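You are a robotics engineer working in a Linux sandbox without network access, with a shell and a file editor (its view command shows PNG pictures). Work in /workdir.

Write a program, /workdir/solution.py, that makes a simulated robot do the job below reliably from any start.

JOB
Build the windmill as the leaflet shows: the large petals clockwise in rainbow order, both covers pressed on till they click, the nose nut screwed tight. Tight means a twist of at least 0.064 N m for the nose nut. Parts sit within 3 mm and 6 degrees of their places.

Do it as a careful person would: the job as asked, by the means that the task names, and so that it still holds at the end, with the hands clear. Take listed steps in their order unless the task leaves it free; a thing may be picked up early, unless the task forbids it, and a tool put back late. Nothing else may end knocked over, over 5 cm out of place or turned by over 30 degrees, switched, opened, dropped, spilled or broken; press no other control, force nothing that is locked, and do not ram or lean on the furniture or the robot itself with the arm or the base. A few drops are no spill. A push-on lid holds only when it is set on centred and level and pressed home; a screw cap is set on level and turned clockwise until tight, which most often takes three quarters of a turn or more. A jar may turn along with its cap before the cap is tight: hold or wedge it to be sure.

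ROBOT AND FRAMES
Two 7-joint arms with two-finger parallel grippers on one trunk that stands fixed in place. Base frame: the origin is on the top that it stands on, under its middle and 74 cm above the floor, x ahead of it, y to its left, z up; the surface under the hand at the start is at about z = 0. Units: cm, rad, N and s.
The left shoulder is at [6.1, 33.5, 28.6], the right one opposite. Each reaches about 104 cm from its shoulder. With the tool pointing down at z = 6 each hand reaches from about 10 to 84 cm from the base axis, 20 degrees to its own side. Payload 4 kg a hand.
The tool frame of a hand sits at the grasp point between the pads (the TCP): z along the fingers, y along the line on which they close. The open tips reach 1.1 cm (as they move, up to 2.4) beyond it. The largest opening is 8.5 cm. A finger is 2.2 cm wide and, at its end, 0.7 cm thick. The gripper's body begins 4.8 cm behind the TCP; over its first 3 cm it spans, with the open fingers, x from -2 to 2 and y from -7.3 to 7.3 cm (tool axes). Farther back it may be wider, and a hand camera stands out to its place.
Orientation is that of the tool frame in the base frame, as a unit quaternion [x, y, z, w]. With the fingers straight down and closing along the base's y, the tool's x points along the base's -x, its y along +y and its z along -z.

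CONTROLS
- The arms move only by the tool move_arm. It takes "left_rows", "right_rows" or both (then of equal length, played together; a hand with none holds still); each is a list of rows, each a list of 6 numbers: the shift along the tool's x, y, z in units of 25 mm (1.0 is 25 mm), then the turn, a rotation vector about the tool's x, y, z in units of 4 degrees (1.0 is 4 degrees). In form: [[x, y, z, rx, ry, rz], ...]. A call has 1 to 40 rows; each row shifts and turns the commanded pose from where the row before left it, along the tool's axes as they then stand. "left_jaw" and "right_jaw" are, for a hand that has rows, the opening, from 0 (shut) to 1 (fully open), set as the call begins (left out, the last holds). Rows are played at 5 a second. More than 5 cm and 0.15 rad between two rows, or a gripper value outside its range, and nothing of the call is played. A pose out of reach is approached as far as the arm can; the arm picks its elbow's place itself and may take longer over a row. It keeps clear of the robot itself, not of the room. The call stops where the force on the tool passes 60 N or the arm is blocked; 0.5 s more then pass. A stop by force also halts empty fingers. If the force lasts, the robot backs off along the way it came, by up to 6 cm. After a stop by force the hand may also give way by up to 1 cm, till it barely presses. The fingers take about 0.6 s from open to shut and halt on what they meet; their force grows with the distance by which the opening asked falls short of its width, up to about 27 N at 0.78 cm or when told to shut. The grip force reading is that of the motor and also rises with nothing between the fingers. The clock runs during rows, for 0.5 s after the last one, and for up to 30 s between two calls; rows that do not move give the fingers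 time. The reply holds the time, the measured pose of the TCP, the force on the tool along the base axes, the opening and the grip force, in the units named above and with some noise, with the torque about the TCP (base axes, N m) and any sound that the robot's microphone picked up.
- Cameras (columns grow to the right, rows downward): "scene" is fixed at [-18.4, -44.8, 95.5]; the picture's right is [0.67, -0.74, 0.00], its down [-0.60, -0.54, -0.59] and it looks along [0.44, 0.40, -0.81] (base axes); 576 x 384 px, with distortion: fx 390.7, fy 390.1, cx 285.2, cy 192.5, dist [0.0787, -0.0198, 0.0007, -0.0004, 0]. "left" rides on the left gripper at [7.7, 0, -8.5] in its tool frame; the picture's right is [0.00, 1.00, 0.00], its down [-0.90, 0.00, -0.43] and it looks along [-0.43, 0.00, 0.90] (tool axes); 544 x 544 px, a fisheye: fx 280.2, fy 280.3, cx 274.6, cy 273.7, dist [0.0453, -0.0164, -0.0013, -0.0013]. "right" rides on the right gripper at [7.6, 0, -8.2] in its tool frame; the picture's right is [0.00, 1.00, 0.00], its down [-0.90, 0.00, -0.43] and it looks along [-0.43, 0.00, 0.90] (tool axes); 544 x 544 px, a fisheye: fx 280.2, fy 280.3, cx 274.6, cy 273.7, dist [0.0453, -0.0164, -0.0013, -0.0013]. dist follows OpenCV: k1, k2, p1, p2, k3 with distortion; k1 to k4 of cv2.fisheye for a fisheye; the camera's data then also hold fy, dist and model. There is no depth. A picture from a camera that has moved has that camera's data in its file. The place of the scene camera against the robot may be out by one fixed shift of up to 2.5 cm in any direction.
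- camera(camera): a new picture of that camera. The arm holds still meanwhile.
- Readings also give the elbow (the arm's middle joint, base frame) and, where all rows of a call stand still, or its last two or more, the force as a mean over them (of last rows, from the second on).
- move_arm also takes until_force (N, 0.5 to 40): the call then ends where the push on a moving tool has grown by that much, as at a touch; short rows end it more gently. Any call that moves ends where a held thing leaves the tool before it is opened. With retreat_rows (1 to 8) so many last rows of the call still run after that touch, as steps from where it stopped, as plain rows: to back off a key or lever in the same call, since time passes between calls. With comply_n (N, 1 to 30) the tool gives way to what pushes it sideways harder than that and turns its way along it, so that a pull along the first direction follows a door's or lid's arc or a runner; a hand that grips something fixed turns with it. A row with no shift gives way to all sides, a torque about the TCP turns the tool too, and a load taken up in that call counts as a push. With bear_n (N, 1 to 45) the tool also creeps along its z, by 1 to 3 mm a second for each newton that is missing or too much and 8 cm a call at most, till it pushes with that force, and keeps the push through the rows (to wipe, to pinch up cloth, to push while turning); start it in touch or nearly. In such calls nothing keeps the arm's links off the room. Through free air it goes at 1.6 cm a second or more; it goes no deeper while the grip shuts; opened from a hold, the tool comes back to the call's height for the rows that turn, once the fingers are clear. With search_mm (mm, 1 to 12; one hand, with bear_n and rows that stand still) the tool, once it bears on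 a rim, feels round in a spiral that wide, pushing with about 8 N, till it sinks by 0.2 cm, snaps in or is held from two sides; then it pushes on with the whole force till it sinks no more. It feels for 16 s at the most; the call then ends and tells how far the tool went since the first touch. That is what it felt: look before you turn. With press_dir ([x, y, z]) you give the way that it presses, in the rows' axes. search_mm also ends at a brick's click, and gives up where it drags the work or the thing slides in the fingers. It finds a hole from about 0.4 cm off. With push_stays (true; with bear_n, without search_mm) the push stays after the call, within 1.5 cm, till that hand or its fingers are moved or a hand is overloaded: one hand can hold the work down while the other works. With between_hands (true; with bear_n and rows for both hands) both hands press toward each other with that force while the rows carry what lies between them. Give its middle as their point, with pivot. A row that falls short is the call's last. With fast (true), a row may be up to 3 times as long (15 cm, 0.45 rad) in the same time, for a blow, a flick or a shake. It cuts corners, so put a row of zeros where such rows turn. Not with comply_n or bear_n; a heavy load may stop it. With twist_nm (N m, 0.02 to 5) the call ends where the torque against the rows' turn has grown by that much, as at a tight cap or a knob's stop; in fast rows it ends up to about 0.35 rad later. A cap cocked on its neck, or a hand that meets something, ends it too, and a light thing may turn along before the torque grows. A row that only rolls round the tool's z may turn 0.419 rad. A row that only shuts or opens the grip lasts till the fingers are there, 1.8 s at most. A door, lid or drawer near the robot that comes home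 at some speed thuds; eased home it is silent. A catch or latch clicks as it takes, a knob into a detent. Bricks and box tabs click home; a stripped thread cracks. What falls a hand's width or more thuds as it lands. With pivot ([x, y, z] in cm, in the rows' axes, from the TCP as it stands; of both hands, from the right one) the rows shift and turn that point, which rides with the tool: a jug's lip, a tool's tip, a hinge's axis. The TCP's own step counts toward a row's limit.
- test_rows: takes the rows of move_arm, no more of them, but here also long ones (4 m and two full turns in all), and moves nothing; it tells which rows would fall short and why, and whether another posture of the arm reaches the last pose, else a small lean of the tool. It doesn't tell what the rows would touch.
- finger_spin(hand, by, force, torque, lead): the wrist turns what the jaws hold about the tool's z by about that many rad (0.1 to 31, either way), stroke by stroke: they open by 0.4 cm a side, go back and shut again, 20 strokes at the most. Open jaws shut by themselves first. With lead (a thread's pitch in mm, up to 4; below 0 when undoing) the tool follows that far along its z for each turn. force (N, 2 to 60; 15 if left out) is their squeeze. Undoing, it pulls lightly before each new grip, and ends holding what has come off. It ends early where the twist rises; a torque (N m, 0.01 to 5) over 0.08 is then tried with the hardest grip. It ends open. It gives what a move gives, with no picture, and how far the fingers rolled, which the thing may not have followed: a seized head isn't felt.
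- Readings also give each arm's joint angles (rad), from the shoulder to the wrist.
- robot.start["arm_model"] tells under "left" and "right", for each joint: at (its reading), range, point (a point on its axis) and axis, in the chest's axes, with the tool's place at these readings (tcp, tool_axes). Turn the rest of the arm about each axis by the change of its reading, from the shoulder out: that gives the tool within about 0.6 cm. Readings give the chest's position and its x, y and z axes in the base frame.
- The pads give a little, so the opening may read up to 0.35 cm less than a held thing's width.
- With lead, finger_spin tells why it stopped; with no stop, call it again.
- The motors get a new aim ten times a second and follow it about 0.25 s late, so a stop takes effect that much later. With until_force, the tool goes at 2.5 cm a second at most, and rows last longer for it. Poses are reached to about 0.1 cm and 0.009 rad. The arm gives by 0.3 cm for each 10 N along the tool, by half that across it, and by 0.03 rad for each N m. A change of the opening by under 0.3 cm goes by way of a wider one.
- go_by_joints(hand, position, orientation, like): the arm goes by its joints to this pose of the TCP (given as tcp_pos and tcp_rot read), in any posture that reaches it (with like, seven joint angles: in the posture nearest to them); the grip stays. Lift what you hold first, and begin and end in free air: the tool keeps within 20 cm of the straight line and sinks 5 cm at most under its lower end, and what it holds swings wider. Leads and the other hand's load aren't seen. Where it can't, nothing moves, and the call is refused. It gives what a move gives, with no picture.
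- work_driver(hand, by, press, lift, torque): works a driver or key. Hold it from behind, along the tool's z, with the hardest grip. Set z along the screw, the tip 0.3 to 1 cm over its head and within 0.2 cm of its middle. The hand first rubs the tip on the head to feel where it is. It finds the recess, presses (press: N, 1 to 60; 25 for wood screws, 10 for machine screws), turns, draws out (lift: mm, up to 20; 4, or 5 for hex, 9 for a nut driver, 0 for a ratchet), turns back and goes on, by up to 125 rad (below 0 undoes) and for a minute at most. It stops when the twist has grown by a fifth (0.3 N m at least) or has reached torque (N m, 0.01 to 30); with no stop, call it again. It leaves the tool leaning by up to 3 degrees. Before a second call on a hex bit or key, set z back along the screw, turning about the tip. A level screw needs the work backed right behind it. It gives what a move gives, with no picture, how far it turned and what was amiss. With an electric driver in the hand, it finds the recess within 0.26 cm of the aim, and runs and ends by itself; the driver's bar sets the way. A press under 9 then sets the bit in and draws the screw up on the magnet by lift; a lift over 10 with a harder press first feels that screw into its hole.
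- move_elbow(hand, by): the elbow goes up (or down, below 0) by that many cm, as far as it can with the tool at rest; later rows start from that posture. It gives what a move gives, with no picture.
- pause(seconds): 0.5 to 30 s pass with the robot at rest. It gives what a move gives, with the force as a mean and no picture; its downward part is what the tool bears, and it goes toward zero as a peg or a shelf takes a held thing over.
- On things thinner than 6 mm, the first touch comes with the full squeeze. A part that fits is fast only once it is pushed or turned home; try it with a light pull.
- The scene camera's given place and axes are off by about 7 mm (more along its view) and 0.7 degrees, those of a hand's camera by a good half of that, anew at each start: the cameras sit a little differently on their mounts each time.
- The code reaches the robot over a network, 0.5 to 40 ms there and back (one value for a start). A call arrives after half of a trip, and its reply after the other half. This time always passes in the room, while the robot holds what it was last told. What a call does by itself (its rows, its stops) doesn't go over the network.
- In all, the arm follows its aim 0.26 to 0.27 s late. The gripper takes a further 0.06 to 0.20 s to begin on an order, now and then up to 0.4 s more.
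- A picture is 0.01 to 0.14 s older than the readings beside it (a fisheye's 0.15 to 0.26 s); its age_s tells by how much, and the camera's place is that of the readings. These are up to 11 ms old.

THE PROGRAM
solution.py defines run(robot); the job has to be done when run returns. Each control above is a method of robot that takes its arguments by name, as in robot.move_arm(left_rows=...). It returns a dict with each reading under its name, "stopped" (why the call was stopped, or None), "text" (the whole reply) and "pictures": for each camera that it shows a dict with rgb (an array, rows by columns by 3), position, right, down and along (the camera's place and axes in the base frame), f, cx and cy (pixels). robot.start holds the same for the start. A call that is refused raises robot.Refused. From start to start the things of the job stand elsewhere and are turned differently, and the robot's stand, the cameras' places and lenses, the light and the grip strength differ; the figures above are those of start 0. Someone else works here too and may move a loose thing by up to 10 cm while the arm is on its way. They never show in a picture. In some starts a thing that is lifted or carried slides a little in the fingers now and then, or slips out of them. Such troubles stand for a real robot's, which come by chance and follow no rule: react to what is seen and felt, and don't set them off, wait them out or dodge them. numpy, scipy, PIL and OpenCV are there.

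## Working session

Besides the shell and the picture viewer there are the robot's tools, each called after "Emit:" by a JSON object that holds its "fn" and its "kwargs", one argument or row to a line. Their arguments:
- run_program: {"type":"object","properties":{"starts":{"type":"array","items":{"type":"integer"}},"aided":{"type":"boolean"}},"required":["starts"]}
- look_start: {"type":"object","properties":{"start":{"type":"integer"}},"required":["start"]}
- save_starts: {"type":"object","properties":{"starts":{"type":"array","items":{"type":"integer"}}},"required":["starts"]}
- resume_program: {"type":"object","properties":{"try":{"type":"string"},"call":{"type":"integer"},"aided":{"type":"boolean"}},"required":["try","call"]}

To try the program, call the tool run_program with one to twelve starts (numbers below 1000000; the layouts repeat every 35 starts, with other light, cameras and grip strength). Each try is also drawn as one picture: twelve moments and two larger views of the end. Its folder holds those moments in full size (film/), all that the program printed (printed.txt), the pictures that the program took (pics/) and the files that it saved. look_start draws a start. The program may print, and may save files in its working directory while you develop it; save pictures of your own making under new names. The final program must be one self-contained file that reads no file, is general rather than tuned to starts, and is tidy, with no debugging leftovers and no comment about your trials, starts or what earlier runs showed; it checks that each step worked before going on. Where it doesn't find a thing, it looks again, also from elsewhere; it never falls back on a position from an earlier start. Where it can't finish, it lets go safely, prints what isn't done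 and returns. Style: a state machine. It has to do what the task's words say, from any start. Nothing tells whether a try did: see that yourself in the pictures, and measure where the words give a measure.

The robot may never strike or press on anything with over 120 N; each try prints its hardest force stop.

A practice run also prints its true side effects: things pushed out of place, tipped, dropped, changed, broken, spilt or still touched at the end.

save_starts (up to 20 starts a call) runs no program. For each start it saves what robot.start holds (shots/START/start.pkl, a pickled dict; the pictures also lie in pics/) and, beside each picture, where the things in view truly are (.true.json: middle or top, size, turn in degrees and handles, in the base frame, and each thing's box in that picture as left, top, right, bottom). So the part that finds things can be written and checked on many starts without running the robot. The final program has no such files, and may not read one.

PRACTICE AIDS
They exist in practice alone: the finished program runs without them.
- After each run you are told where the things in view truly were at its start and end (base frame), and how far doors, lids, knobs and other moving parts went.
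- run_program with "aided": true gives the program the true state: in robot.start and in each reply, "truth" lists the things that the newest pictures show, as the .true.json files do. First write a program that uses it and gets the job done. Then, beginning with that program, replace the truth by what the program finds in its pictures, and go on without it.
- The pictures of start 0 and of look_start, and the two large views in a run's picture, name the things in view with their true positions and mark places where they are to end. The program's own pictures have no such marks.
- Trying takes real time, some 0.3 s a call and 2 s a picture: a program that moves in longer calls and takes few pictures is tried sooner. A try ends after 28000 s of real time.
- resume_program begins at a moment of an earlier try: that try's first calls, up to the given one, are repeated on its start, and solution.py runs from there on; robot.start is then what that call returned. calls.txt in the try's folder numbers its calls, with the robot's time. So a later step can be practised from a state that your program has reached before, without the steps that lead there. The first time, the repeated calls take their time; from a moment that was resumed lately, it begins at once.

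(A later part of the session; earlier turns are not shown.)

```bash
cd /workdir && ls && wc -l src/*.py && cat src/a_geom.py src/b_shape.py src/c_kit.py
```

```text
ba.py
build.py
dev.py
ex1.py
ex2.py
ex3.py
ex4.py
ex_common.py
fake.py
fit0.py
kin0.py
kin1.py
lib0.py
ortho.py
pics
planeview.py
runs
shots
solution.py
src
start0
tmp
tools.py
   93 src/a_geom.py
  133 src/b_shape.py
  112 src/c_kit.py
  142 src/d_view.py
  205 src/e_fit.py
   53 src/f_find.py
  147 src/h_chain.py
  189 src/i_arm.py
 1074 total
import itertools
import math
from dataclasses import dataclass, field
from functools import cached_property, lru_cache

import cv2
import numpy as np
from scipy.interpolate import CubicSpline
from scipy.spatial import ConvexHull, cKDTree
from scipy.spatial.distance import cdist
from scipy.spatial.transform import Rotation

# ----------------------------------------------------------------------------------------------
# Geometry. Lengths are in cm, angles in rad; a pose is a 4 x 4 matrix.
# ----------------------------------------------------------------------------------------------

rad = math.radians
X, Y, Z = np.eye(3)


def unit(v):
    return v / (np.linalg.norm(v, axis=-1, keepdims=True) + 1e-12)


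def length(v):
    return np.linalg.norm(v, axis=-1)


def wrap(angle, period=2 * np.pi):
    return (angle + period / 2) % period - period / 2


def pose(position=(0, 0, 0), rotation=None):
    t = np.eye(4)
    t[:3, 3] = position
    if rotation is not None:
        t[:3, :3] = rotation
    return t


def shift(x=0.0, y=0.0, z=0.0):
    return pose((x, y, z))


def turn(vector):
    return pose(rotation=cv2.Rodrigues(np.asarray(vector, float))[0])


def turn_vector(t):
    return Rotation.from_matrix(t[..., :3, :3]).as_rotvec()


def inverse(t):
    out = np.zeros_like(t)
    out[..., :3, :3] = np.swapaxes(t[..., :3, :3], -1, -2)
    out[..., :3, 3] = -np.einsum("...ji,...j->...i", t[..., :3, :3], t[..., :3, 3])
    out[..., 3, 3] = 1
    return out


def apply(t, points):
    return np.asarray(points, float) @ t[:3, :3].T + t[:3, 3]


def twist(six):
    """The pose made of a shift (first three) and a rotation vector (last three)."""
    return shift(*six[:3]) @ turn(six[3:])


def untwist(t):
    return np.r_[t[:3, 3], turn_vector(t)]


def gap(a, b):
    """Distance and angle between two poses."""
    six = untwist(inverse(a) @ b)
    return length(six[:3]), length(six[3:])


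def moved(t, vector):
    """The pose shifted along the base axes."""
    return pose(vector) @ t


def yaw_of(t):
    return math.atan2(t[1, 0] - t[0, 1], t[0, 0] + t[1, 1])


def tilt_of(t):
    return math.acos(np.clip(t[2, 2], -1, 1))


DOWN = turn(np.pi * Y)


# ----------------------------------------------------------------------------------------------
# Shapes: unions of convex solids, with the edges that a camera can see on them
# ----------------------------------------------------------------------------------------------

def box(x, y, z):
    return np.array(list(itertools.product(x, y, z)), float)


def circle(radius, z, n=32):
    a = np.arange(n) * 2 * np.pi / n
    return np.c_[radius * np.cos(a), radius * np.sin(a), np.full(n, z)]


def drum(*rings, n=32):
    """A round solid through rings given as (radius, height)."""
    return np.concatenate([circle(r, z, n) for r, z in rings])


def oblong(x, y, z):
    return np.array([[x[0], y[0], z], [x[1], y[0], z], [x[1], y[1], z], [x[0], y[1], z]], float)


def ring_normal(ring):
    return unit(np.cross(ring - ring.mean(0), np.roll(ring, -1, 0) - ring.mean(0)).sum(0))


def slab(ring, half):
    """A flat, convex solid that stands for a thin blade with this outline."""
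    normal = ring_normal(ring)
    flat = ring - np.outer((ring - ring.mean(0)) @ normal, normal)
    return np.r_[flat + half * normal, flat - half * normal]


def hull_edges(hull):
    """The edges of a convex solid as (from, to, one face's normal, the other's, outward, sharp)."""
    for i, (face, near) in enumerate(zip(hull.simplices, hull.neighbors)):
        for k in range(3):
            n1, n2 = hull.equations[i, :3], hull.equations[near[k], :3]
            if near[k] > i and n1 @ n2 < 0.9999:
                yield hull.points[face[k - 1]], hull.points[face[k - 2]], n1, n2, unit(n1 + n2), n1 @ n2 < 0.5


def ring_edges(ring, is_blade):
    """The same for the outline of a blade or of a hole."""
    normal = ring_normal(ring)
    for a, b in zip(ring, np.roll(ring, -1, 0)):
        out = unit(np.cross(b - a, normal))
        yield (a, b, normal, -normal, out, True) if is_blade else (a, b, normal, normal, -out, True)


class Shape:
    """solids: convex point sets. rims: outlines of holes. blades: outlines of thin sheets."""

    def __init__(self, solids, rims=(), blades=(), spacing=0.14):
        self.solids, self.blades = list(solids), list(blades)
        self.hulls = [ConvexHull(s) for s in self.solids + [slab(b, 0.04) for b in blades]]
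        planes = [np.unique(h.equations.round(5), axis=0) for h in self.hulls]
        self.planes = np.concatenate(planes)
        self.first_plane = np.cumsum([0] + [len(p) for p in planes[:-1]])
        edges = [list(hull_edges(h)) for h in self.hulls[:len(solids)]]
        edges += [list(ring_edges(r, False)) for r in rims] + [list(ring_edges(b, True)) for b in blades]
        owner = np.repeat(np.arange(len(edges)), [len(group) for group in edges])
        a, b, n1, n2, outward, sharp = (np.array(column) for column in zip(*itertools.chain(*edges)))
        counts = np.maximum(1, np.round(length(b - a) / spacing)).astype(int)
        which = np.repeat(np.arange(len(a)), counts)
        along = np.concatenate([(np.arange(c) + 0.5) / c for c in counts])
        self.points = a[which] + (b - a)[which] * along[:, None]
        self.tangents, self.normals = unit(b - a)[which], (n1[which], n2[which])
        self.outward, self.sharp = outward[which], sharp[which]
        self.frames = [np.r_[s, self.points[owner[which] == k]] for k, s in enumerate(self.solids)]
        corners = np.concatenate(self.solids + self.blades)
        self.corners = corners[ConvexHull(corners).vertices]
        self.middle = (corners.min(0) + corners.max(0)) / 2
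        self.radius = length(corners - self.middle).max()

    def hits(self, eye, points, short=0.0):
        """Whether the lines from the eye to the points, less a last bit, pass through the shape."""
        far, rays = length(points - eye), unit(points - eye)
        near = length(np.cross(rays, self.middle - eye)) < self.radius
        out = np.zeros(len(points), bool)
        if near.any():
            slope = rays[near] @ self.planes[:, :3].T
            slope[np.abs(slope) < 1e-9] = 1e-9
            at = -(self.planes[:, :3] @ eye + self.planes[:, 3] + 0.012) / slope
            enter = np.maximum.reduceat(np.where(slope < 0, at, 0), self.first_plane, axis=1)
            leave = np.minimum.reduceat(np.where(slope > 0, at, 1e9), self.first_plane, axis=1)
            out[near] = ((enter < leave) & (enter < (far[near] - short)[:, None])).any(1)
        return out

    def distances(self, points):
        """A lower bound on the distance from each point to the shape, below zero inside it."""
        heights = points @ self.planes[:, :3].T + self.planes[:, 3]
        return np.maximum.reduceat(heights, self.first_plane, axis=-1).min(-1)

    def _scatter(self, count):
        """Random points on the outer surface, each with its normal times the area that it stands for."""
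        triangles = np.concatenate([h.points[h.simplices] for h in self.hulls])
        normals = np.concatenate([h.equations[:, :3] for h in self.hulls])
        areas = length(np.cross(triangles[:, 1] - triangles[:, 0], triangles[:, 2] - triangles[:, 0])) / 2
        random = np.random.default_rng(0)
        which = random.choice(len(areas), count, p=areas / areas.sum())
        points = np.einsum("nk,nkd->nd", random.dirichlet(np.ones(3), count), triangles[which])
        outer = self.distances(points + 0.02 * normals[which]) > 0
        return points[outer], normals[which][outer] * areas.sum() / count

    @cached_property
    def skin(self):
        """Evenly spread surface points, with their normals times the areas that they stand for."""
        points, normals = self._scatter(6000)
        chosen, nearest = [0], length(points - points[0])
        while len(chosen) < 170:
            chosen.append(nearest.argmax())
            nearest = np.minimum(nearest, length(points - points[chosen[-1]]))
        areas = np.bincount(cKDTree(points[chosen]).query(points)[1], length(normals))
        return points[chosen].astype(np.float32), (unit(normals[chosen]) * areas[:, None]).astype(np.float32)

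    @cached_property
    def cloud(self):
        """Points all over the surface, about 3 mm apart, those on edges first."""
        points = np.concatenate(self.solids + [self.points, self._scatter(12000)[0]])
        return points[np.unique(np.floor(points / 0.3), axis=0, return_index=True)[1]]

    @cached_property
    def rests(self):
        """The turns in which the shape can lie on a table, roughly."""
        hull = ConvexHull(self.corners)
        centre = np.average([h.points.mean(0) for h in self.hulls], axis=0, weights=[h.volume for h in self.hulls])
        heights = -(hull.equations[:, :3] @ centre + hull.equations[:, 3])
        downs = unit(hull.equations[:, :3])
        lowest = [d for d, h in zip(downs, heights) if h <= heights[downs @ d > 0.94].min() + 1e-6]
        return [Rotation.align_vectors(-Z, d)[0].as_matrix() for d in np.unique(np.round(lowest, 2), axis=0)]


# ----------------------------------------------------------------------------------------------
# The kit, the things around it and the gripper
# ----------------------------------------------------------------------------------------------

BORE = 0.38
AXLE_TOP, AXLE_SHOULDER, AXLE_FOOT = 15.28, 14.24, 2.6
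SOCKET_TOP, BOSS_TOP = 1.98, 3.5
PEG_LENGTH, HEAD_TOP, HEAD_WIDTH = 1.72, 1.45, 1.13


def socket_poses(count, radius):
    return [turn(Z * 2 * np.pi * k / count) @ shift(radius, 0, SOCKET_TOP) for k in range(count)]


def hub_shape(radius, sockets):
    solids = [drum((radius, 0), (radius, 0.3), n=48), drum((1.1, 0.3), (1.1, BOSS_TOP)),
              drum((0.6, BOSS_TOP), (0.6, 4.05), n=24)]
    solids += [apply(s, box((-0.93, 0.93), (-0.73, 0.73), (0.3 - SOCKET_TOP, 0))) for s in sockets]
    mouths = [apply(s, oblong((-0.645, 0.645), (-0.445, 0.445), 0)) for s in sockets]
    return Shape(solids, rims=[circle(BORE, 4.05, 16)] + mouths)


def cover_shape(radius):
    return Shape([drum((radius, 0), (radius, 0.3), n=48), drum((1.18, 0.3), (1.18, 1.5))], [circle(BORE, 1.5, 16)])


def petal_shape(root, span, height, pitch, widths, bulges):
    """A head with a peg under it, and a pitched blade along x."""
    x = root + span * np.array([0, .05, .12, .2, .3, .42, .54, .66, .77, .86, .93, .975, 1])
    half = np.c_[x, np.r_[widths, 0], bulges]
    knots = np.r_[half, half[-2::-1] * [1, -1, 1]]
    run = np.r_[0, np.cumsum(length(np.diff(knots, axis=0)))]
    outline = CubicSpline(run, knots)(np.interp(np.arange(0, len(run) - 0.99, 1 / 3), np.arange(len(run)), run))
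    head = box((-0.78, 0.78), (-HEAD_WIDTH / 2, HEAD_WIDTH / 2), (0, HEAD_TOP))
    peg = np.r_[box((-0.6, 0.6), (-0.39, 0.39), (0.15 - PEG_LENGTH, 0)), oblong((-0.48, 0.48), (-0.27, 0.27), -PEG_LENGTH)]
    return Shape([head, peg], blades=[apply(shift(z=height) @ turn(X * pitch), outline)])


def rack_solids(place, half, spacing):
    solids = [box((-half, half), (-1.38, 1.38), (0, 0.73))]
    solids += [box((k * spacing - 0.91, k * spacing + 0.91), (-1.135, 1.135), (0.73, 2.45)) for k in (-1, 0, 1)]
    return [apply(place, s) for s in solids]


LARGE_SOCKETS, SMALL_SOCKETS = socket_poses(6, 3.2), socket_poses(3, 2.3)
COLLAR = Shape([drum((0.9, 0), (0.9, 1.4))], [circle(BORE, 1.4, 16)])
LARGE_HUB, SMALL_HUB = hub_shape(4.4, LARGE_SOCKETS), hub_shape(3.5, SMALL_SOCKETS)
LARGE_COVER, SMALL_COVER = cover_shape(4.0), cover_shape(3.1)
NUT = Shape([drum((1.3, 0), (1.3, 1.1)), drum((1.17, 1.1), (1.17, 1.8))])
LARGE_PETAL = petal_shape(
    0.786, 9.095, 0.866, 0.493, [.56, .66, 1.115, 1.756, 2.494, 3.246, 3.75, 3.884, 3.553, 2.861, 1.96, 1.047],
    [-.07, -.083, -.077, -.045, .016, .091, .145, .158, .121, .051, -.02, -.083, -.115])
SMALL_PETAL = petal_shape(
    0.65, 5.06, 0.8, -0.5, [.32, .515, .66, 1.008, 1.462, 1.895, 2.218, 2.31, 2.118, 1.715, 1.175, .62],
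    [-.03, -.05, -.013, -.014, .016, .065, .08, .086, .07, .054, .007, -.02, -.022])

AXLE = Shape([drum((0.35, AXLE_FOOT), (0.35, AXLE_SHOULDER), n=16), drum((0.25, AXLE_SHOULDER), (0.25, AXLE_TOP), n=16)])
CRADLE = Shape([
    box((-2.6, 17), (-3.47, 3.47), (0, 0.58)), box((-2.18, 3.39), (-2.2, 2.2), (0.58, 2.39)),
    box((-1.2, 2.3), (-1.2, 1.2), (0.58, AXLE_FOOT)),
    apply(shift(z=1.65) @ turn(Y * np.pi / 2), drum((0.5, 2.3), (0.5, 25), (0.1, 27.3), n=16)),
    box((12, 14.5), (0.64, 1.74), (0.58, 2.1)), box((12, 14.5), (-1.74, -0.64), (0.58, 2.1))], spacing=0.25)
LARGE_RACK = Shape(rack_solids(np.eye(4), 10.08, 8.5), spacing=0.25)
SMALL_RACK = Shape(rack_solids(np.eye(4), 7.5, 6.0), spacing=0.25)
LEAFLET = Shape([np.r_[oblong((-9.65, 9.65), (-21, 21), 0), oblong((-0.1, 0.1), (-21, 21), 26.5)]], spacing=0.7)

FULL_OPENING = 8.5


def finger_reach(opening):
    """How far the fingertips reach beyond the TCP."""
    return math.sqrt(5.75 ** 2 - (opening / 2 - 0.57) ** 2) - 3.33


def link(half_width, *joints):
    """A flat link around joints given as (y, z, radius)."""
    a = np.arange(8) * np.pi / 4
    return np.array([[x, y + r * np.cos(t), z + r * np.sin(t)]
                     for x in (-half_width, half_width) for y, z, r in joints for t in a])


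@lru_cache(maxsize=None)
def _gripper(opening):
    y, tip = opening / 2, finger_reach(opening)
    knuckle, heel = np.array([y + 0.75, tip - 4.45]), np.array([y + 2.55, tip - 5.1])
    root = np.array([1.32, -7.75])
    crank = 0.8 * (1 - opening / FULL_OPENING) - 0.12
    driver = np.array([3.06 + 3.17 * math.cos(crank), -8.35 + 3.17 * math.sin(crank)])
    finger = [box((-1.1, 1.1), (y, y + 0.7), (tip - 3.75, tip)),
              np.r_[box((-0.8, 0.8), (y + 0.7, y + 1.3), (tip - 3.75, tip - 1.0)),
                    oblong((-0.8, 0.8), (y + 0.7, y + 1.0), tip - 0.55)],
              link(1.1, (*knuckle, 0.6), (*heel, 0.5)),
              np.r_[link(1.5, (*knuckle, 0.6)), link(1.95, (*(0.7 * knuckle + 0.3 * root), 0.55), (*root, 0.6))],
              link(1.35, (*heel, 0.55), (*driver, 0.6)), link(0.7, (3.06, -8.35, 0.6), (*driver, 0.6))]
    body = [np.r_[oblong((-1.5, 1.5), (-2.1, 2.1), -4.8), oblong((-1.5, 1.5), (-3.8, 3.8), -8),
                  circle(3.75, -10.2, 16)],
            drum((3.75, -15), (3.75, -10.2), n=16), box((-5.3, -2.8), (-2.1, 2.1), (-11.7, -8.2))]
    behind = [apply(shift(7.9, 0, -9.7) @ turn(-Y * rad(25.5)), box((-1.3, 1.3), (-1.5, 1.5), (-1.2, 1.3))),
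              np.r_[box((3.4, 3.6), (-0.6, 0.6), (-12.8, -11.6)), box((6.8, 7), (-0.6, 0.6), (-11, -9.8))],
              box((3.5, 7.6), (-4.6, 4.6), (-17, -13.8)), drum((4.4, -24), (4.4, -15), n=12)]
    seen = finger + [s * [1, -1, 1] for s in finger] + body
    return Shape(seen, spacing=0.3), Shape(seen + behind, spacing=9)


def gripper_in_view(opening):
    return _gripper(round(min(max(opening, 0), FULL_OPENING), 1))[0]


def gripper_bulk(opening):
    return _gripper(round(min(max(opening, 0), FULL_OPENING), 1))[1]
```

```bash
cd /workdir && cat src/d_view.py src/e_fit.py src/f_find.py
```

```text
# ----------------------------------------------------------------------------------------------
# Pictures
# ----------------------------------------------------------------------------------------------

CAMERA_AXES = turn(-Y * rad(25.5)) @ turn(Z * np.pi / 2)

WOOD, BROWN, WHITE, BLACK, RED, ORANGE, YELLOW, GREEN, TEAL, BLUE, PURPLE = range(11)
# Each colour as a line in the plane of log(red / green) and log(blue / green), both taken against the wood.
TINTS = {WOOD: ((0.06, -0.14), (-0.1, 0.24)), WHITE: ((-0.2, 0.39), (-0.3, 0.52)),
         RED: ((0.35, 0.42), (1.05, 0.3)), ORANGE: ((0.25, 0.02), (0.45, -0.8)),
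         YELLOW: ((-0.14, -0.33), (-0.08, -1.6)), GREEN: ((-0.65, 0.0), (-1.1, -0.6)),
         TEAL: ((-0.62, 0.42), (-1.7, 0.33)), BLUE: ((-0.5, 0.8), (-1.1, 1.05)), PURPLE: ((0.0, 0.85), (0.3, 1.35))}


@lru_cache(maxsize=None)
def tint_table():
    """The nearest colour for tints from -2 to 2, in hundredths."""
    stretch = np.array([1.4, 1.0])
    grid = (np.stack(np.mgrid[0:401, 0:401], -1) / 100 - 2) * stretch
    distances = []
    for a, b in np.array(list(TINTS.values())) * stretch:
        along = np.clip((grid - a) @ (b - a) / ((b - a) @ (b - a)), 0, 1)
        distances.append(length(grid - a - along[..., None] * (b - a)))
    return np.array(list(TINTS), np.uint8)[np.argmin(distances, 0)]


def tool_pose(reply, side):
    return pose(reply[side + "_tcp_pos"], Rotation.from_quat(reply[side + "_tcp_rot"]).as_matrix())


class Camera:
    """A fisheye hand camera: its lens, and where it sits on the tool."""

    def __init__(self, reply, side):
        picture = reply["pictures"][side]
        self.side = side
        self.focal = np.array([picture["f"], picture["fy"]])
        self.centre = np.array([picture["cx"], picture["cy"]])
        self.lens = np.asarray(picture["dist"], float)[:4]
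        self.size = np.array(np.shape(picture["rgb"])[1::-1])
        self.mount = moved(CAMERA_AXES, apply(inverse(tool_pose(reply, side)), picture["position"]))
        self.wood = np.median(np.asarray(picture["rgb"])[40:290, 90:454].reshape(-1, 3), 0)
        self.grid = np.stack(np.meshgrid(*map(np.arange, self.size)), -1)

    def _stretch(self, angle):
        return 1 + angle ** 2 * np.polyval(self.lens[::-1], angle ** 2)

    def pixels(self, local):
        side = np.hypot(local[..., 0], local[..., 1]) + 1e-9
        angle = np.minimum(np.arctan2(side, local[..., 2]), 1.45)
        return local[..., :2] * (angle * self._stretch(angle) / side)[..., None] * self.focal + self.centre

    def rays(self, pixels):
        flat = (np.asarray(pixels, float) - self.centre) / self.focal
        bent = length(flat) + 1e-9
        angle = bent
        for _ in range(6):
            angle = bent / self._stretch(angle)
        return np.concatenate([flat * (np.sin(angle) / bent)[..., None], np.cos(angle)[..., None]], -1)

    def inside(self, pixels, border=4):
        square = ((pixels > border) & (pixels < self.size - border)).all(-1)
        return square & (length((pixels - self.centre) / self.focal) < 1.13)


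class View:
    """One picture, with the pose of the tool that carried the camera."""

    def __init__(self, reply, camera):
        picture = reply["pictures"][camera.side]
        u, _, vt = np.linalg.svd(np.array([picture["right"], picture["down"], picture["along"]], float).T)
        self.camera = camera
        self.tool = pose(reply[camera.side + "_tcp_pos"], u @ vt @ CAMERA_AXES[:3, :3].T)
        self.opening = reply[camera.side + "_gripper_width"]
        self.rgb = np.asarray(picture["rgb"])

    @property
    def pose(self):
        return self.tool @ self.camera.mount

    @property
    def eye(self):
        return self.pose[:3, 3]

    @cached_property
    def smooth(self):
        return cv2.GaussianBlur(self.rgb.astype(np.float32), (0, 0), 0.6)

    @cached_property
    def colours(self):
        logs = np.log((self.smooth + 8) / (self.camera.wood + 8))
        tint = np.clip(np.round((logs[..., ::2] - logs[..., 1:2] + 2) * 100), 0, 400).astype(int)
        colours = tint_table()[tint[..., 0], tint[..., 1]]
        colours[(colours == WOOD) & (logs[..., 1] < -0.2) & (tint[..., 1] > 208)] = BROWN
        colours[(colours == WHITE) & (logs[..., 1] < -0.35)] = BLACK
        return colours

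    def showing(self, colour):
        """The pixels that may belong to a thing of this colour."""
        akin = {WHITE: (WHITE, BLACK), BLACK: (BLACK, BROWN, WHITE), BROWN: (BROWN, BLACK)}
        return np.isin(np.arange(PURPLE + 1), akin.get(colour, colour))[self.colours]

    def silhouette(self, shape, place, grow=0):
        mask = np.zeros(self.rgb.shape[:2], np.uint8)
        outlines = [self.pixels(apply(place, blade)) for blade in shape.blades]
        outlines += [cv2.convexHull(self.pixels(apply(place, f)).astype(np.float32))[:, 0] for f in shape.frames]
        for outline in outlines:
            cv2.fillPoly(mask, [np.round(outline * 8).astype(np.int32)], 1, shift=3)
        return grown(mask, grow)

    @cached_property
    def blind(self):
        """The pixels outside the lens or on the camera's own gripper."""
        return self.silhouette(gripper_in_view(self.opening), self.tool, 3) | ~self.camera.inside(self.camera.grid)

    def pixels(self, points):
        return self.camera.pixels(apply(inverse(self.pose), points))

    def rays(self, pixels):
        return self.camera.rays(pixels) @ self.pose[:3, :3].T

    def on_level(self, pixels, z):
        rays, eye = self.rays(pixels), self.eye
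        return eye + rays * ((z - eye[2]) / np.minimum(rays[..., 2], -1e-3))[..., None]


def sample(image, pixels):
    flat = pixels.reshape(len(pixels), -1, 2).astype(np.float32)
    out = cv2.remap(image, flat[..., 0], flat[..., 1], cv2.INTER_LINEAR, borderMode=cv2.BORDER_REPLICATE)
    return out.reshape(pixels.shape[:-1] + image.shape[2:])


def lookup(image, pixels):
    at = np.clip(np.round(pixels).astype(int), 0, np.array(image.shape[1::-1]) - 1)
    return image[at[..., 1], at[..., 0]]


def grown(mask, by):
    disc = cv2.getStructuringElement(cv2.MORPH_ELLIPSE, (2 * abs(by) + 1,) * 2)
    return (cv2.dilate if by > 0 else cv2.erode)(mask.astype(np.uint8), disc) > 0


# ----------------------------------------------------------------------------------------------
# Fitting shapes to pictures
# ----------------------------------------------------------------------------------------------

@dataclass(eq=False)
class Thing:
    name: str
    shape: Shape
    colour: int | None
    pose: np.ndarray | None = None

    @property
    def middle(self):
        return apply(self.pose, self.shape.middle)

    @property
    def cloud(self):
        return apply(self.pose, self.shape.cloud)

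    def at(self, place):
        return Thing(self.name, self.shape, self.colour, place)


# How far a fit may stray from its first guess: shifts and turns along the thing's own axes.
FREE = np.array([1, 1, 1, 0.3, 0.3, 0.3])
STANDING = np.array([1, 1, 1e-4, 1e-5, 1e-5, 0.3])


def visible_edges(thing, view, others):
    """Which edge points of a thing the view shows, and which of those lie on an outline."""
    shape, eye = thing.shape, apply(inverse(thing.pose), view.eye)
    facing = [(unit(eye - shape.points) * n).sum(1) for n in shape.normals]
    outline = facing[0] * facing[1] < 0
    chosen = np.flatnonzero(outline | shape.sharp & (np.minimum(*facing) > 0.2))
    points = apply(thing.pose, shape.points[chosen])
    shown = ~lookup(view.blind, view.pixels(points))
    for other in [thing, *others]:
        back = inverse(other.pose)
        shown[shown] = ~other.shape.hits(apply(back, view.eye), apply(back, points[shown]), 0.1)
    return chosen[shown], outline[chosen[shown]]


def find_edges(thing, view, others, reach):
    """Searches across each visible edge. Gives the points, their image normals, offsets and weights."""
    chosen, outline = visible_edges(thing, view, others)
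    points = apply(thing.pose, thing.shape.points[chosen])
    if not len(points):
        return points, np.zeros((0, 2)), np.zeros(0), np.zeros(0)
    axes, pixels = thing.pose[:3, :3].T, view.pixels(points)
    along = unit(view.pixels(points + 0.01 * thing.shape.tangents[chosen] @ axes) - pixels)
    across = along[:, ::-1] * [-1, 1]
    outward = view.pixels(points + 0.01 * thing.shape.outward[chosen] @ axes) - pixels
    across *= np.where((across * outward).sum(1) < 0, -1, 1)[:, None]
    steps = np.arange(-reach - 1, reach + 1.01, 0.5)
    line = pixels[:, None] + across[:, None] * steps[:, None]
    profile = sum(sample(view.smooth, line + k * along[:, None]) for k in (-1, 0, 1)) / 3
    change, steps = profile[:, 2:] - profile[:, :-2], steps[1:-1]
    if thing.colour not in (None, BLACK, BROWN):
        shade = unit(profile[:, 1:-1])
        shadow = shade * (change * shade).sum(-1, keepdims=True)
        change = np.where(outline[:, None, None], 2 * change - 1.3 * shadow, change)
    strength = length(change)
    peaks = (strength[:, 1:-1] >= strength[:, 2:]) & (strength[:, 1:-1] > strength[:, :-2])
    merit = peaks * strength[:, 1:-1] * np.exp(-0.5 * (steps[1:-1] / (0.7 * reach)) ** 2)
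    if thing.colour is not None:
        own = view.showing(thing.colour)
        merit *= lookup(own, line[:, 2:-2] - 1.5 * across[:, None]) | lookup(own, line[:, 2:-2] - 3 * across[:, None])
    rows, best = np.arange(len(points)), merit.argmax(1) + 1
    before, top, after = (strength[rows, best + k] for k in (-1, 0, 1))
    offsets = steps[best] + np.clip(0.25 * (before - after) / np.minimum(before - 2 * top + after, -1e-6), -0.5, 0.5)
    return points, across, offsets, np.clip((top - 2) / 10, 0, 1) * (merit.max(1) > 0)


def edge_equations(thing, view, others, reach):
    """Rows that tie small moves of the thing (first six) and of the camera's mount to the offsets seen."""
    points, across, offsets, weights = find_edges(thing, view, others, reach)
    pixels = view.pixels(points)
    slopes = np.stack([((view.pixels(points + 1e-4 * e) - pixels) * across).sum(1) / 1e-4 for e in np.eye(3)], 1)
    rows = []
    for frame, sign in ((thing.pose, 1), (view.pose, -1)):
        local = slopes @ frame[:3, :3] * sign
        rows += [local, np.cross(apply(inverse(frame), points), local)]
    spacing = min(1.0, 20 / length(view.eye - thing.middle))
    return np.concatenate(rows, 1), offsets, weights * spacing / (1 + (offsets / (reach / 4)) ** 2)


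def refine(thing, views, others=(), slack=FREE, reaches=(5, 4, 3, 2, 2, 1.6)):
    """The thing, moved so that its edges lie on those in the views."""
    first = thing.pose
    for reach in reaches:
        normal = np.diag(1 / slack ** 2)
        wanted = -normal @ untwist(inverse(first) @ thing.pose)
        for view in views:
            rows, offsets, weights = edge_equations(thing, view, others, reach)
            normal = normal + rows[:, :6].T @ (rows[:, :6] * weights[:, None])
            wanted = wanted + rows[:, :6].T @ (offsets * weights)
        thing = thing.at(thing.pose @ twist(np.linalg.solve(normal, wanted)))
    return thing


def support(thing, views, others=()):
    """The share of the thing's visible edges that the views bear out, and how many were looked at."""
    found = [find_edges(thing, view, others, 2.0)[2:] for view in views]
    offsets, weights = (np.concatenate(column) for column in zip(*found))
    return (np.minimum(2 * weights, 1) * np.exp(-(offsets / 1.1) ** 2)).sum() / max(len(offsets), 1), len(offsets)


def adjust_mounts(things, slacks, views, reach):
    """One step that moves the things and the cameras' mounts together onto the edges in all views."""
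    cameras = list(dict.fromkeys(view.camera for view in views))
    normal = np.diag(1 / np.concatenate(slacks + [np.array([0.1] * 3 + [0.01] * 3)] * len(cameras)) ** 2)
    wanted = np.zeros(len(normal))
    for k, thing in enumerate(things):
        near = [t for t in things if t is not thing and length(t.middle - thing.middle) < 14 + t.shape.radius]
        for view in views:
            rows, offsets, weights = edge_equations(thing, view, near, reach)
            at = np.r_[6 * k + np.arange(6), 6 * (len(things) + cameras.index(view.camera)) + np.arange(6)]
            normal[np.ix_(at, at)] += rows.T @ (rows * weights[:, None])
            wanted[at] += rows.T @ (offsets * weights)
    steps = np.linalg.solve(normal, wanted).reshape(-1, 6)
    for thing, step in zip(things, steps):
        thing.pose = thing.pose @ twist(step)
    for camera, step in zip(cameras, steps[len(things):]):
        camera.mount = camera.mount @ twist(step)


def mount_from_fingers(view):
    """A first correction of the camera's place: the shift that lays the gripper's outline on its picture."""
    shape = gripper_in_view(view.opening)
    gripper = Thing("gripper", shape, None, view.tool)
    light = np.log(view.smooth[..., 0] + 12)
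    for span, width in ((1.8, 8), (0.6, 4), (0.2, 2), (0.07, 1.5)):
        to_camera = inverse(view.camera.mount)
        pixels = view.camera.pixels(apply(to_camera, shape.points))
        mask = view.silhouette(shape, gripper.pose).astype(np.float32)
        slope = np.stack(np.gradient(cv2.GaussianBlur(mask, (0, 0), 2))[::-1], -1)
        rim = lookup(grown(mask, 1) & ~grown(mask, -1), pixels) & view.camera.inside(pixels, 25) & (pixels[:, 1] < 490)
        outward = -unit(lookup(slope, pixels[rim]))
        shifts = np.array(list(itertools.product(np.linspace(-span, span, 13), repeat=3)))
        moved_rim = view.camera.pixels(apply(to_camera, shape.points[rim]) - shifts[:, None])
        blurred = cv2.GaussianBlur(light, (0, 0), width / 2)
        contrast = sample(blurred, moved_rim + width * outward) - sample(blurred, moved_rim - width * outward)
        view.camera.mount = view.camera.mount @ pose(shifts[np.clip(contrast, -0.3, 1).mean(1).argmax()])


class Window:
    """A small, undistorted cut from a map of evidence, looking at one spot."""

    SIZE = 96

    def __init__(self, view, evidence, spot, radius):
        ahead = unit(spot - view.eye)
        right = unit(np.cross(view.pose[:3, 1], ahead))
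        self.axes = np.array([right, np.cross(ahead, right), ahead], np.float32)
        self.eye = view.eye.astype(np.float32)
        self.focal = self.SIZE / 2 / min(radius / length(spot - view.eye), 1.5)
        flat = (np.stack(np.meshgrid(*[np.arange(self.SIZE)] * 2), -1) - self.SIZE / 2) / self.focal
        rays = np.concatenate([flat, np.ones_like(flat[..., :1])], -1) @ self.axes
        self.evidence = cv2.GaussianBlur(sample(evidence, view.pixels(view.eye + rays)), (0, 0), 0.9)

    def scores(self, shape, poses):
        """For each pose, the evidence summed over the area that the shape would cover."""
        points, normals = shape.skin
        turns = self.axes @ poses[:, :3, :3].astype(np.float32)
        local = turns @ points.T + ((poses[:, :3, 3].astype(np.float32) - self.eye) @ self.axes.T)[..., None]
        scale = np.float32(self.focal) / np.maximum(local[:, 2], 1)
        seen = cv2.remap(self.evidence, local[:, 0] * scale + self.SIZE / 2, local[:, 1] * scale + self.SIZE / 2,
                         cv2.INTER_LINEAR, borderValue=-0.5)
        return (seen * np.abs(turns[:, 2] @ normals.T)).sum(1) / 2


def jiggled(shape, poses, distance, angle, random):
    """The poses, shifted and turned at random about the shape's middle."""
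    size = random.random((len(poses), 1)) + 0.2
    out = poses.copy()
    turns = Rotation.from_rotvec(random.normal(size=(len(poses), 3)) * angle * size).as_matrix()
    out[:, :3, :3] = turns @ poses[:, :3, :3]
    out[:, :3, 3] += (poses - out)[:, :3, :3] @ shape.middle + random.normal(size=(len(poses), 3)) * distance * size
    return out


def lowest_point(shape, poses):
    return (poses[..., 2, :3] @ shape.corners.T).min(-1) + poses[..., 2, 3]


def climb(shape, poses, score, settle, rounds):
    """Improves the best of many poses side by side, and gives the distinct ones, best first."""
    random = np.random.default_rng(1)
    scores = score(poses)
    for keep, tries, scale in rounds:
        order = np.argsort(-scores)[:keep]
        poses, scores = poses[order], scores[order]
        rivals = settle(jiggled(shape, np.repeat(poses, tries, 0), scale * (0.15 + 0.07 * shape.radius), 0.25 * scale, random))
        marks = score(rivals).reshape(-1, tries)
        better = marks.max(1) > scores
        poses[better] = rivals[np.arange(len(poses)) * tries + marks.argmax(1)][better]
        scores = np.maximum(scores, marks.max(1))
    distinct = []
    for candidate in poses[np.argsort(-scores)]:
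        corners = apply(candidate, shape.corners)
        if all(cKDTree(apply(d, shape.corners)).query(corners)[0].max() > 0.3 + 0.1 * shape.radius for d in distinct):
            distinct.append(candidate)
    return distinct


# ----------------------------------------------------------------------------------------------
# Finding the things on the table
# ----------------------------------------------------------------------------------------------

def blobs(view, mask, level):
    """The patches of a mask, as their middles and areas on a level plane."""
    mask = cv2.morphologyEx((mask & ~view.blind).astype(np.uint8), cv2.MORPH_OPEN, np.ones((3, 3)))
    count, _, stats, centres = cv2.connectedComponentsWithStats(mask)
    for pixel, size in zip(centres[1:], stats[1:, cv2.CC_STAT_AREA]):
        spot, right, down = view.on_level(pixel + np.array([[0, 0], [1, 0], [0, 1]]), level)
        if view.rays(pixel)[2] < -0.4:
            yield spot, size * length(np.cross(right - spot, down - spot))


def share(views, points, colours):
    """For each row of points, the share of those in sight that show one of the colours."""
    hits = seen = 0
    for view in views:
        pixels = view.pixels(points)
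        shown = ~lookup(view.blind, pixels)
        hits = hits + (shown & np.isin(lookup(view.colours, pixels), colours)).sum(-1)
        seen = seen + shown.sum(-1)
    return hits / np.maximum(seen, points.shape[-2] / 2)


def placed(poses, points):
    return points @ np.swapaxes(poses[:, :3, :3], 1, 2) + poses[:, None, :3, 3]


def around(place, span, step, turns):
    steps = np.arange(-span, span + 1e-6, step)
    return np.array([place @ shift(x, y) @ turn(Z * a) for x in steps for y in steps for a in turns])


def find_cradle(views):
    """The cradle is a dark plate under the stick's green block."""
    plate = box(np.arange(4.5, 16.5), (-2.7, -2.1, 2.1, 2.7), [0.58])
    beside = box(np.arange(-2, 17, 2), (-4.3, 4.3), [0])
    block = box((-0.8, 0.6, 1.2, 1.9), (-0.8, 0.8), [AXLE_FOOT])

    def scores(poses):
        return (share(views, placed(poses, plate), BROWN) + share(views, placed(poses, block), GREEN)
                - share(views, placed(poses, beside), BROWN))

    spots = [spot for view in views for spot, area in blobs(view, view.colours == GREEN, AXLE_FOOT) if 2 < area < 16]
    if not spots:
        return None
    poses = np.array([shift(*s[:2]) @ turn(Z * a) @ shift(-0.55) for s in spots for a in np.radians(range(0, 360, 6))])
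    poses = around(poses[scores(poses).argmax()], 1.2, 0.3, np.radians([-3, -1.5, 0, 1.5, 3]))
    marks = scores(poses)
    return refine(Thing("cradle", CRADLE, None, poses[marks.argmax()]), views, slack=STANDING) if marks.max() > 1.1 else None
```

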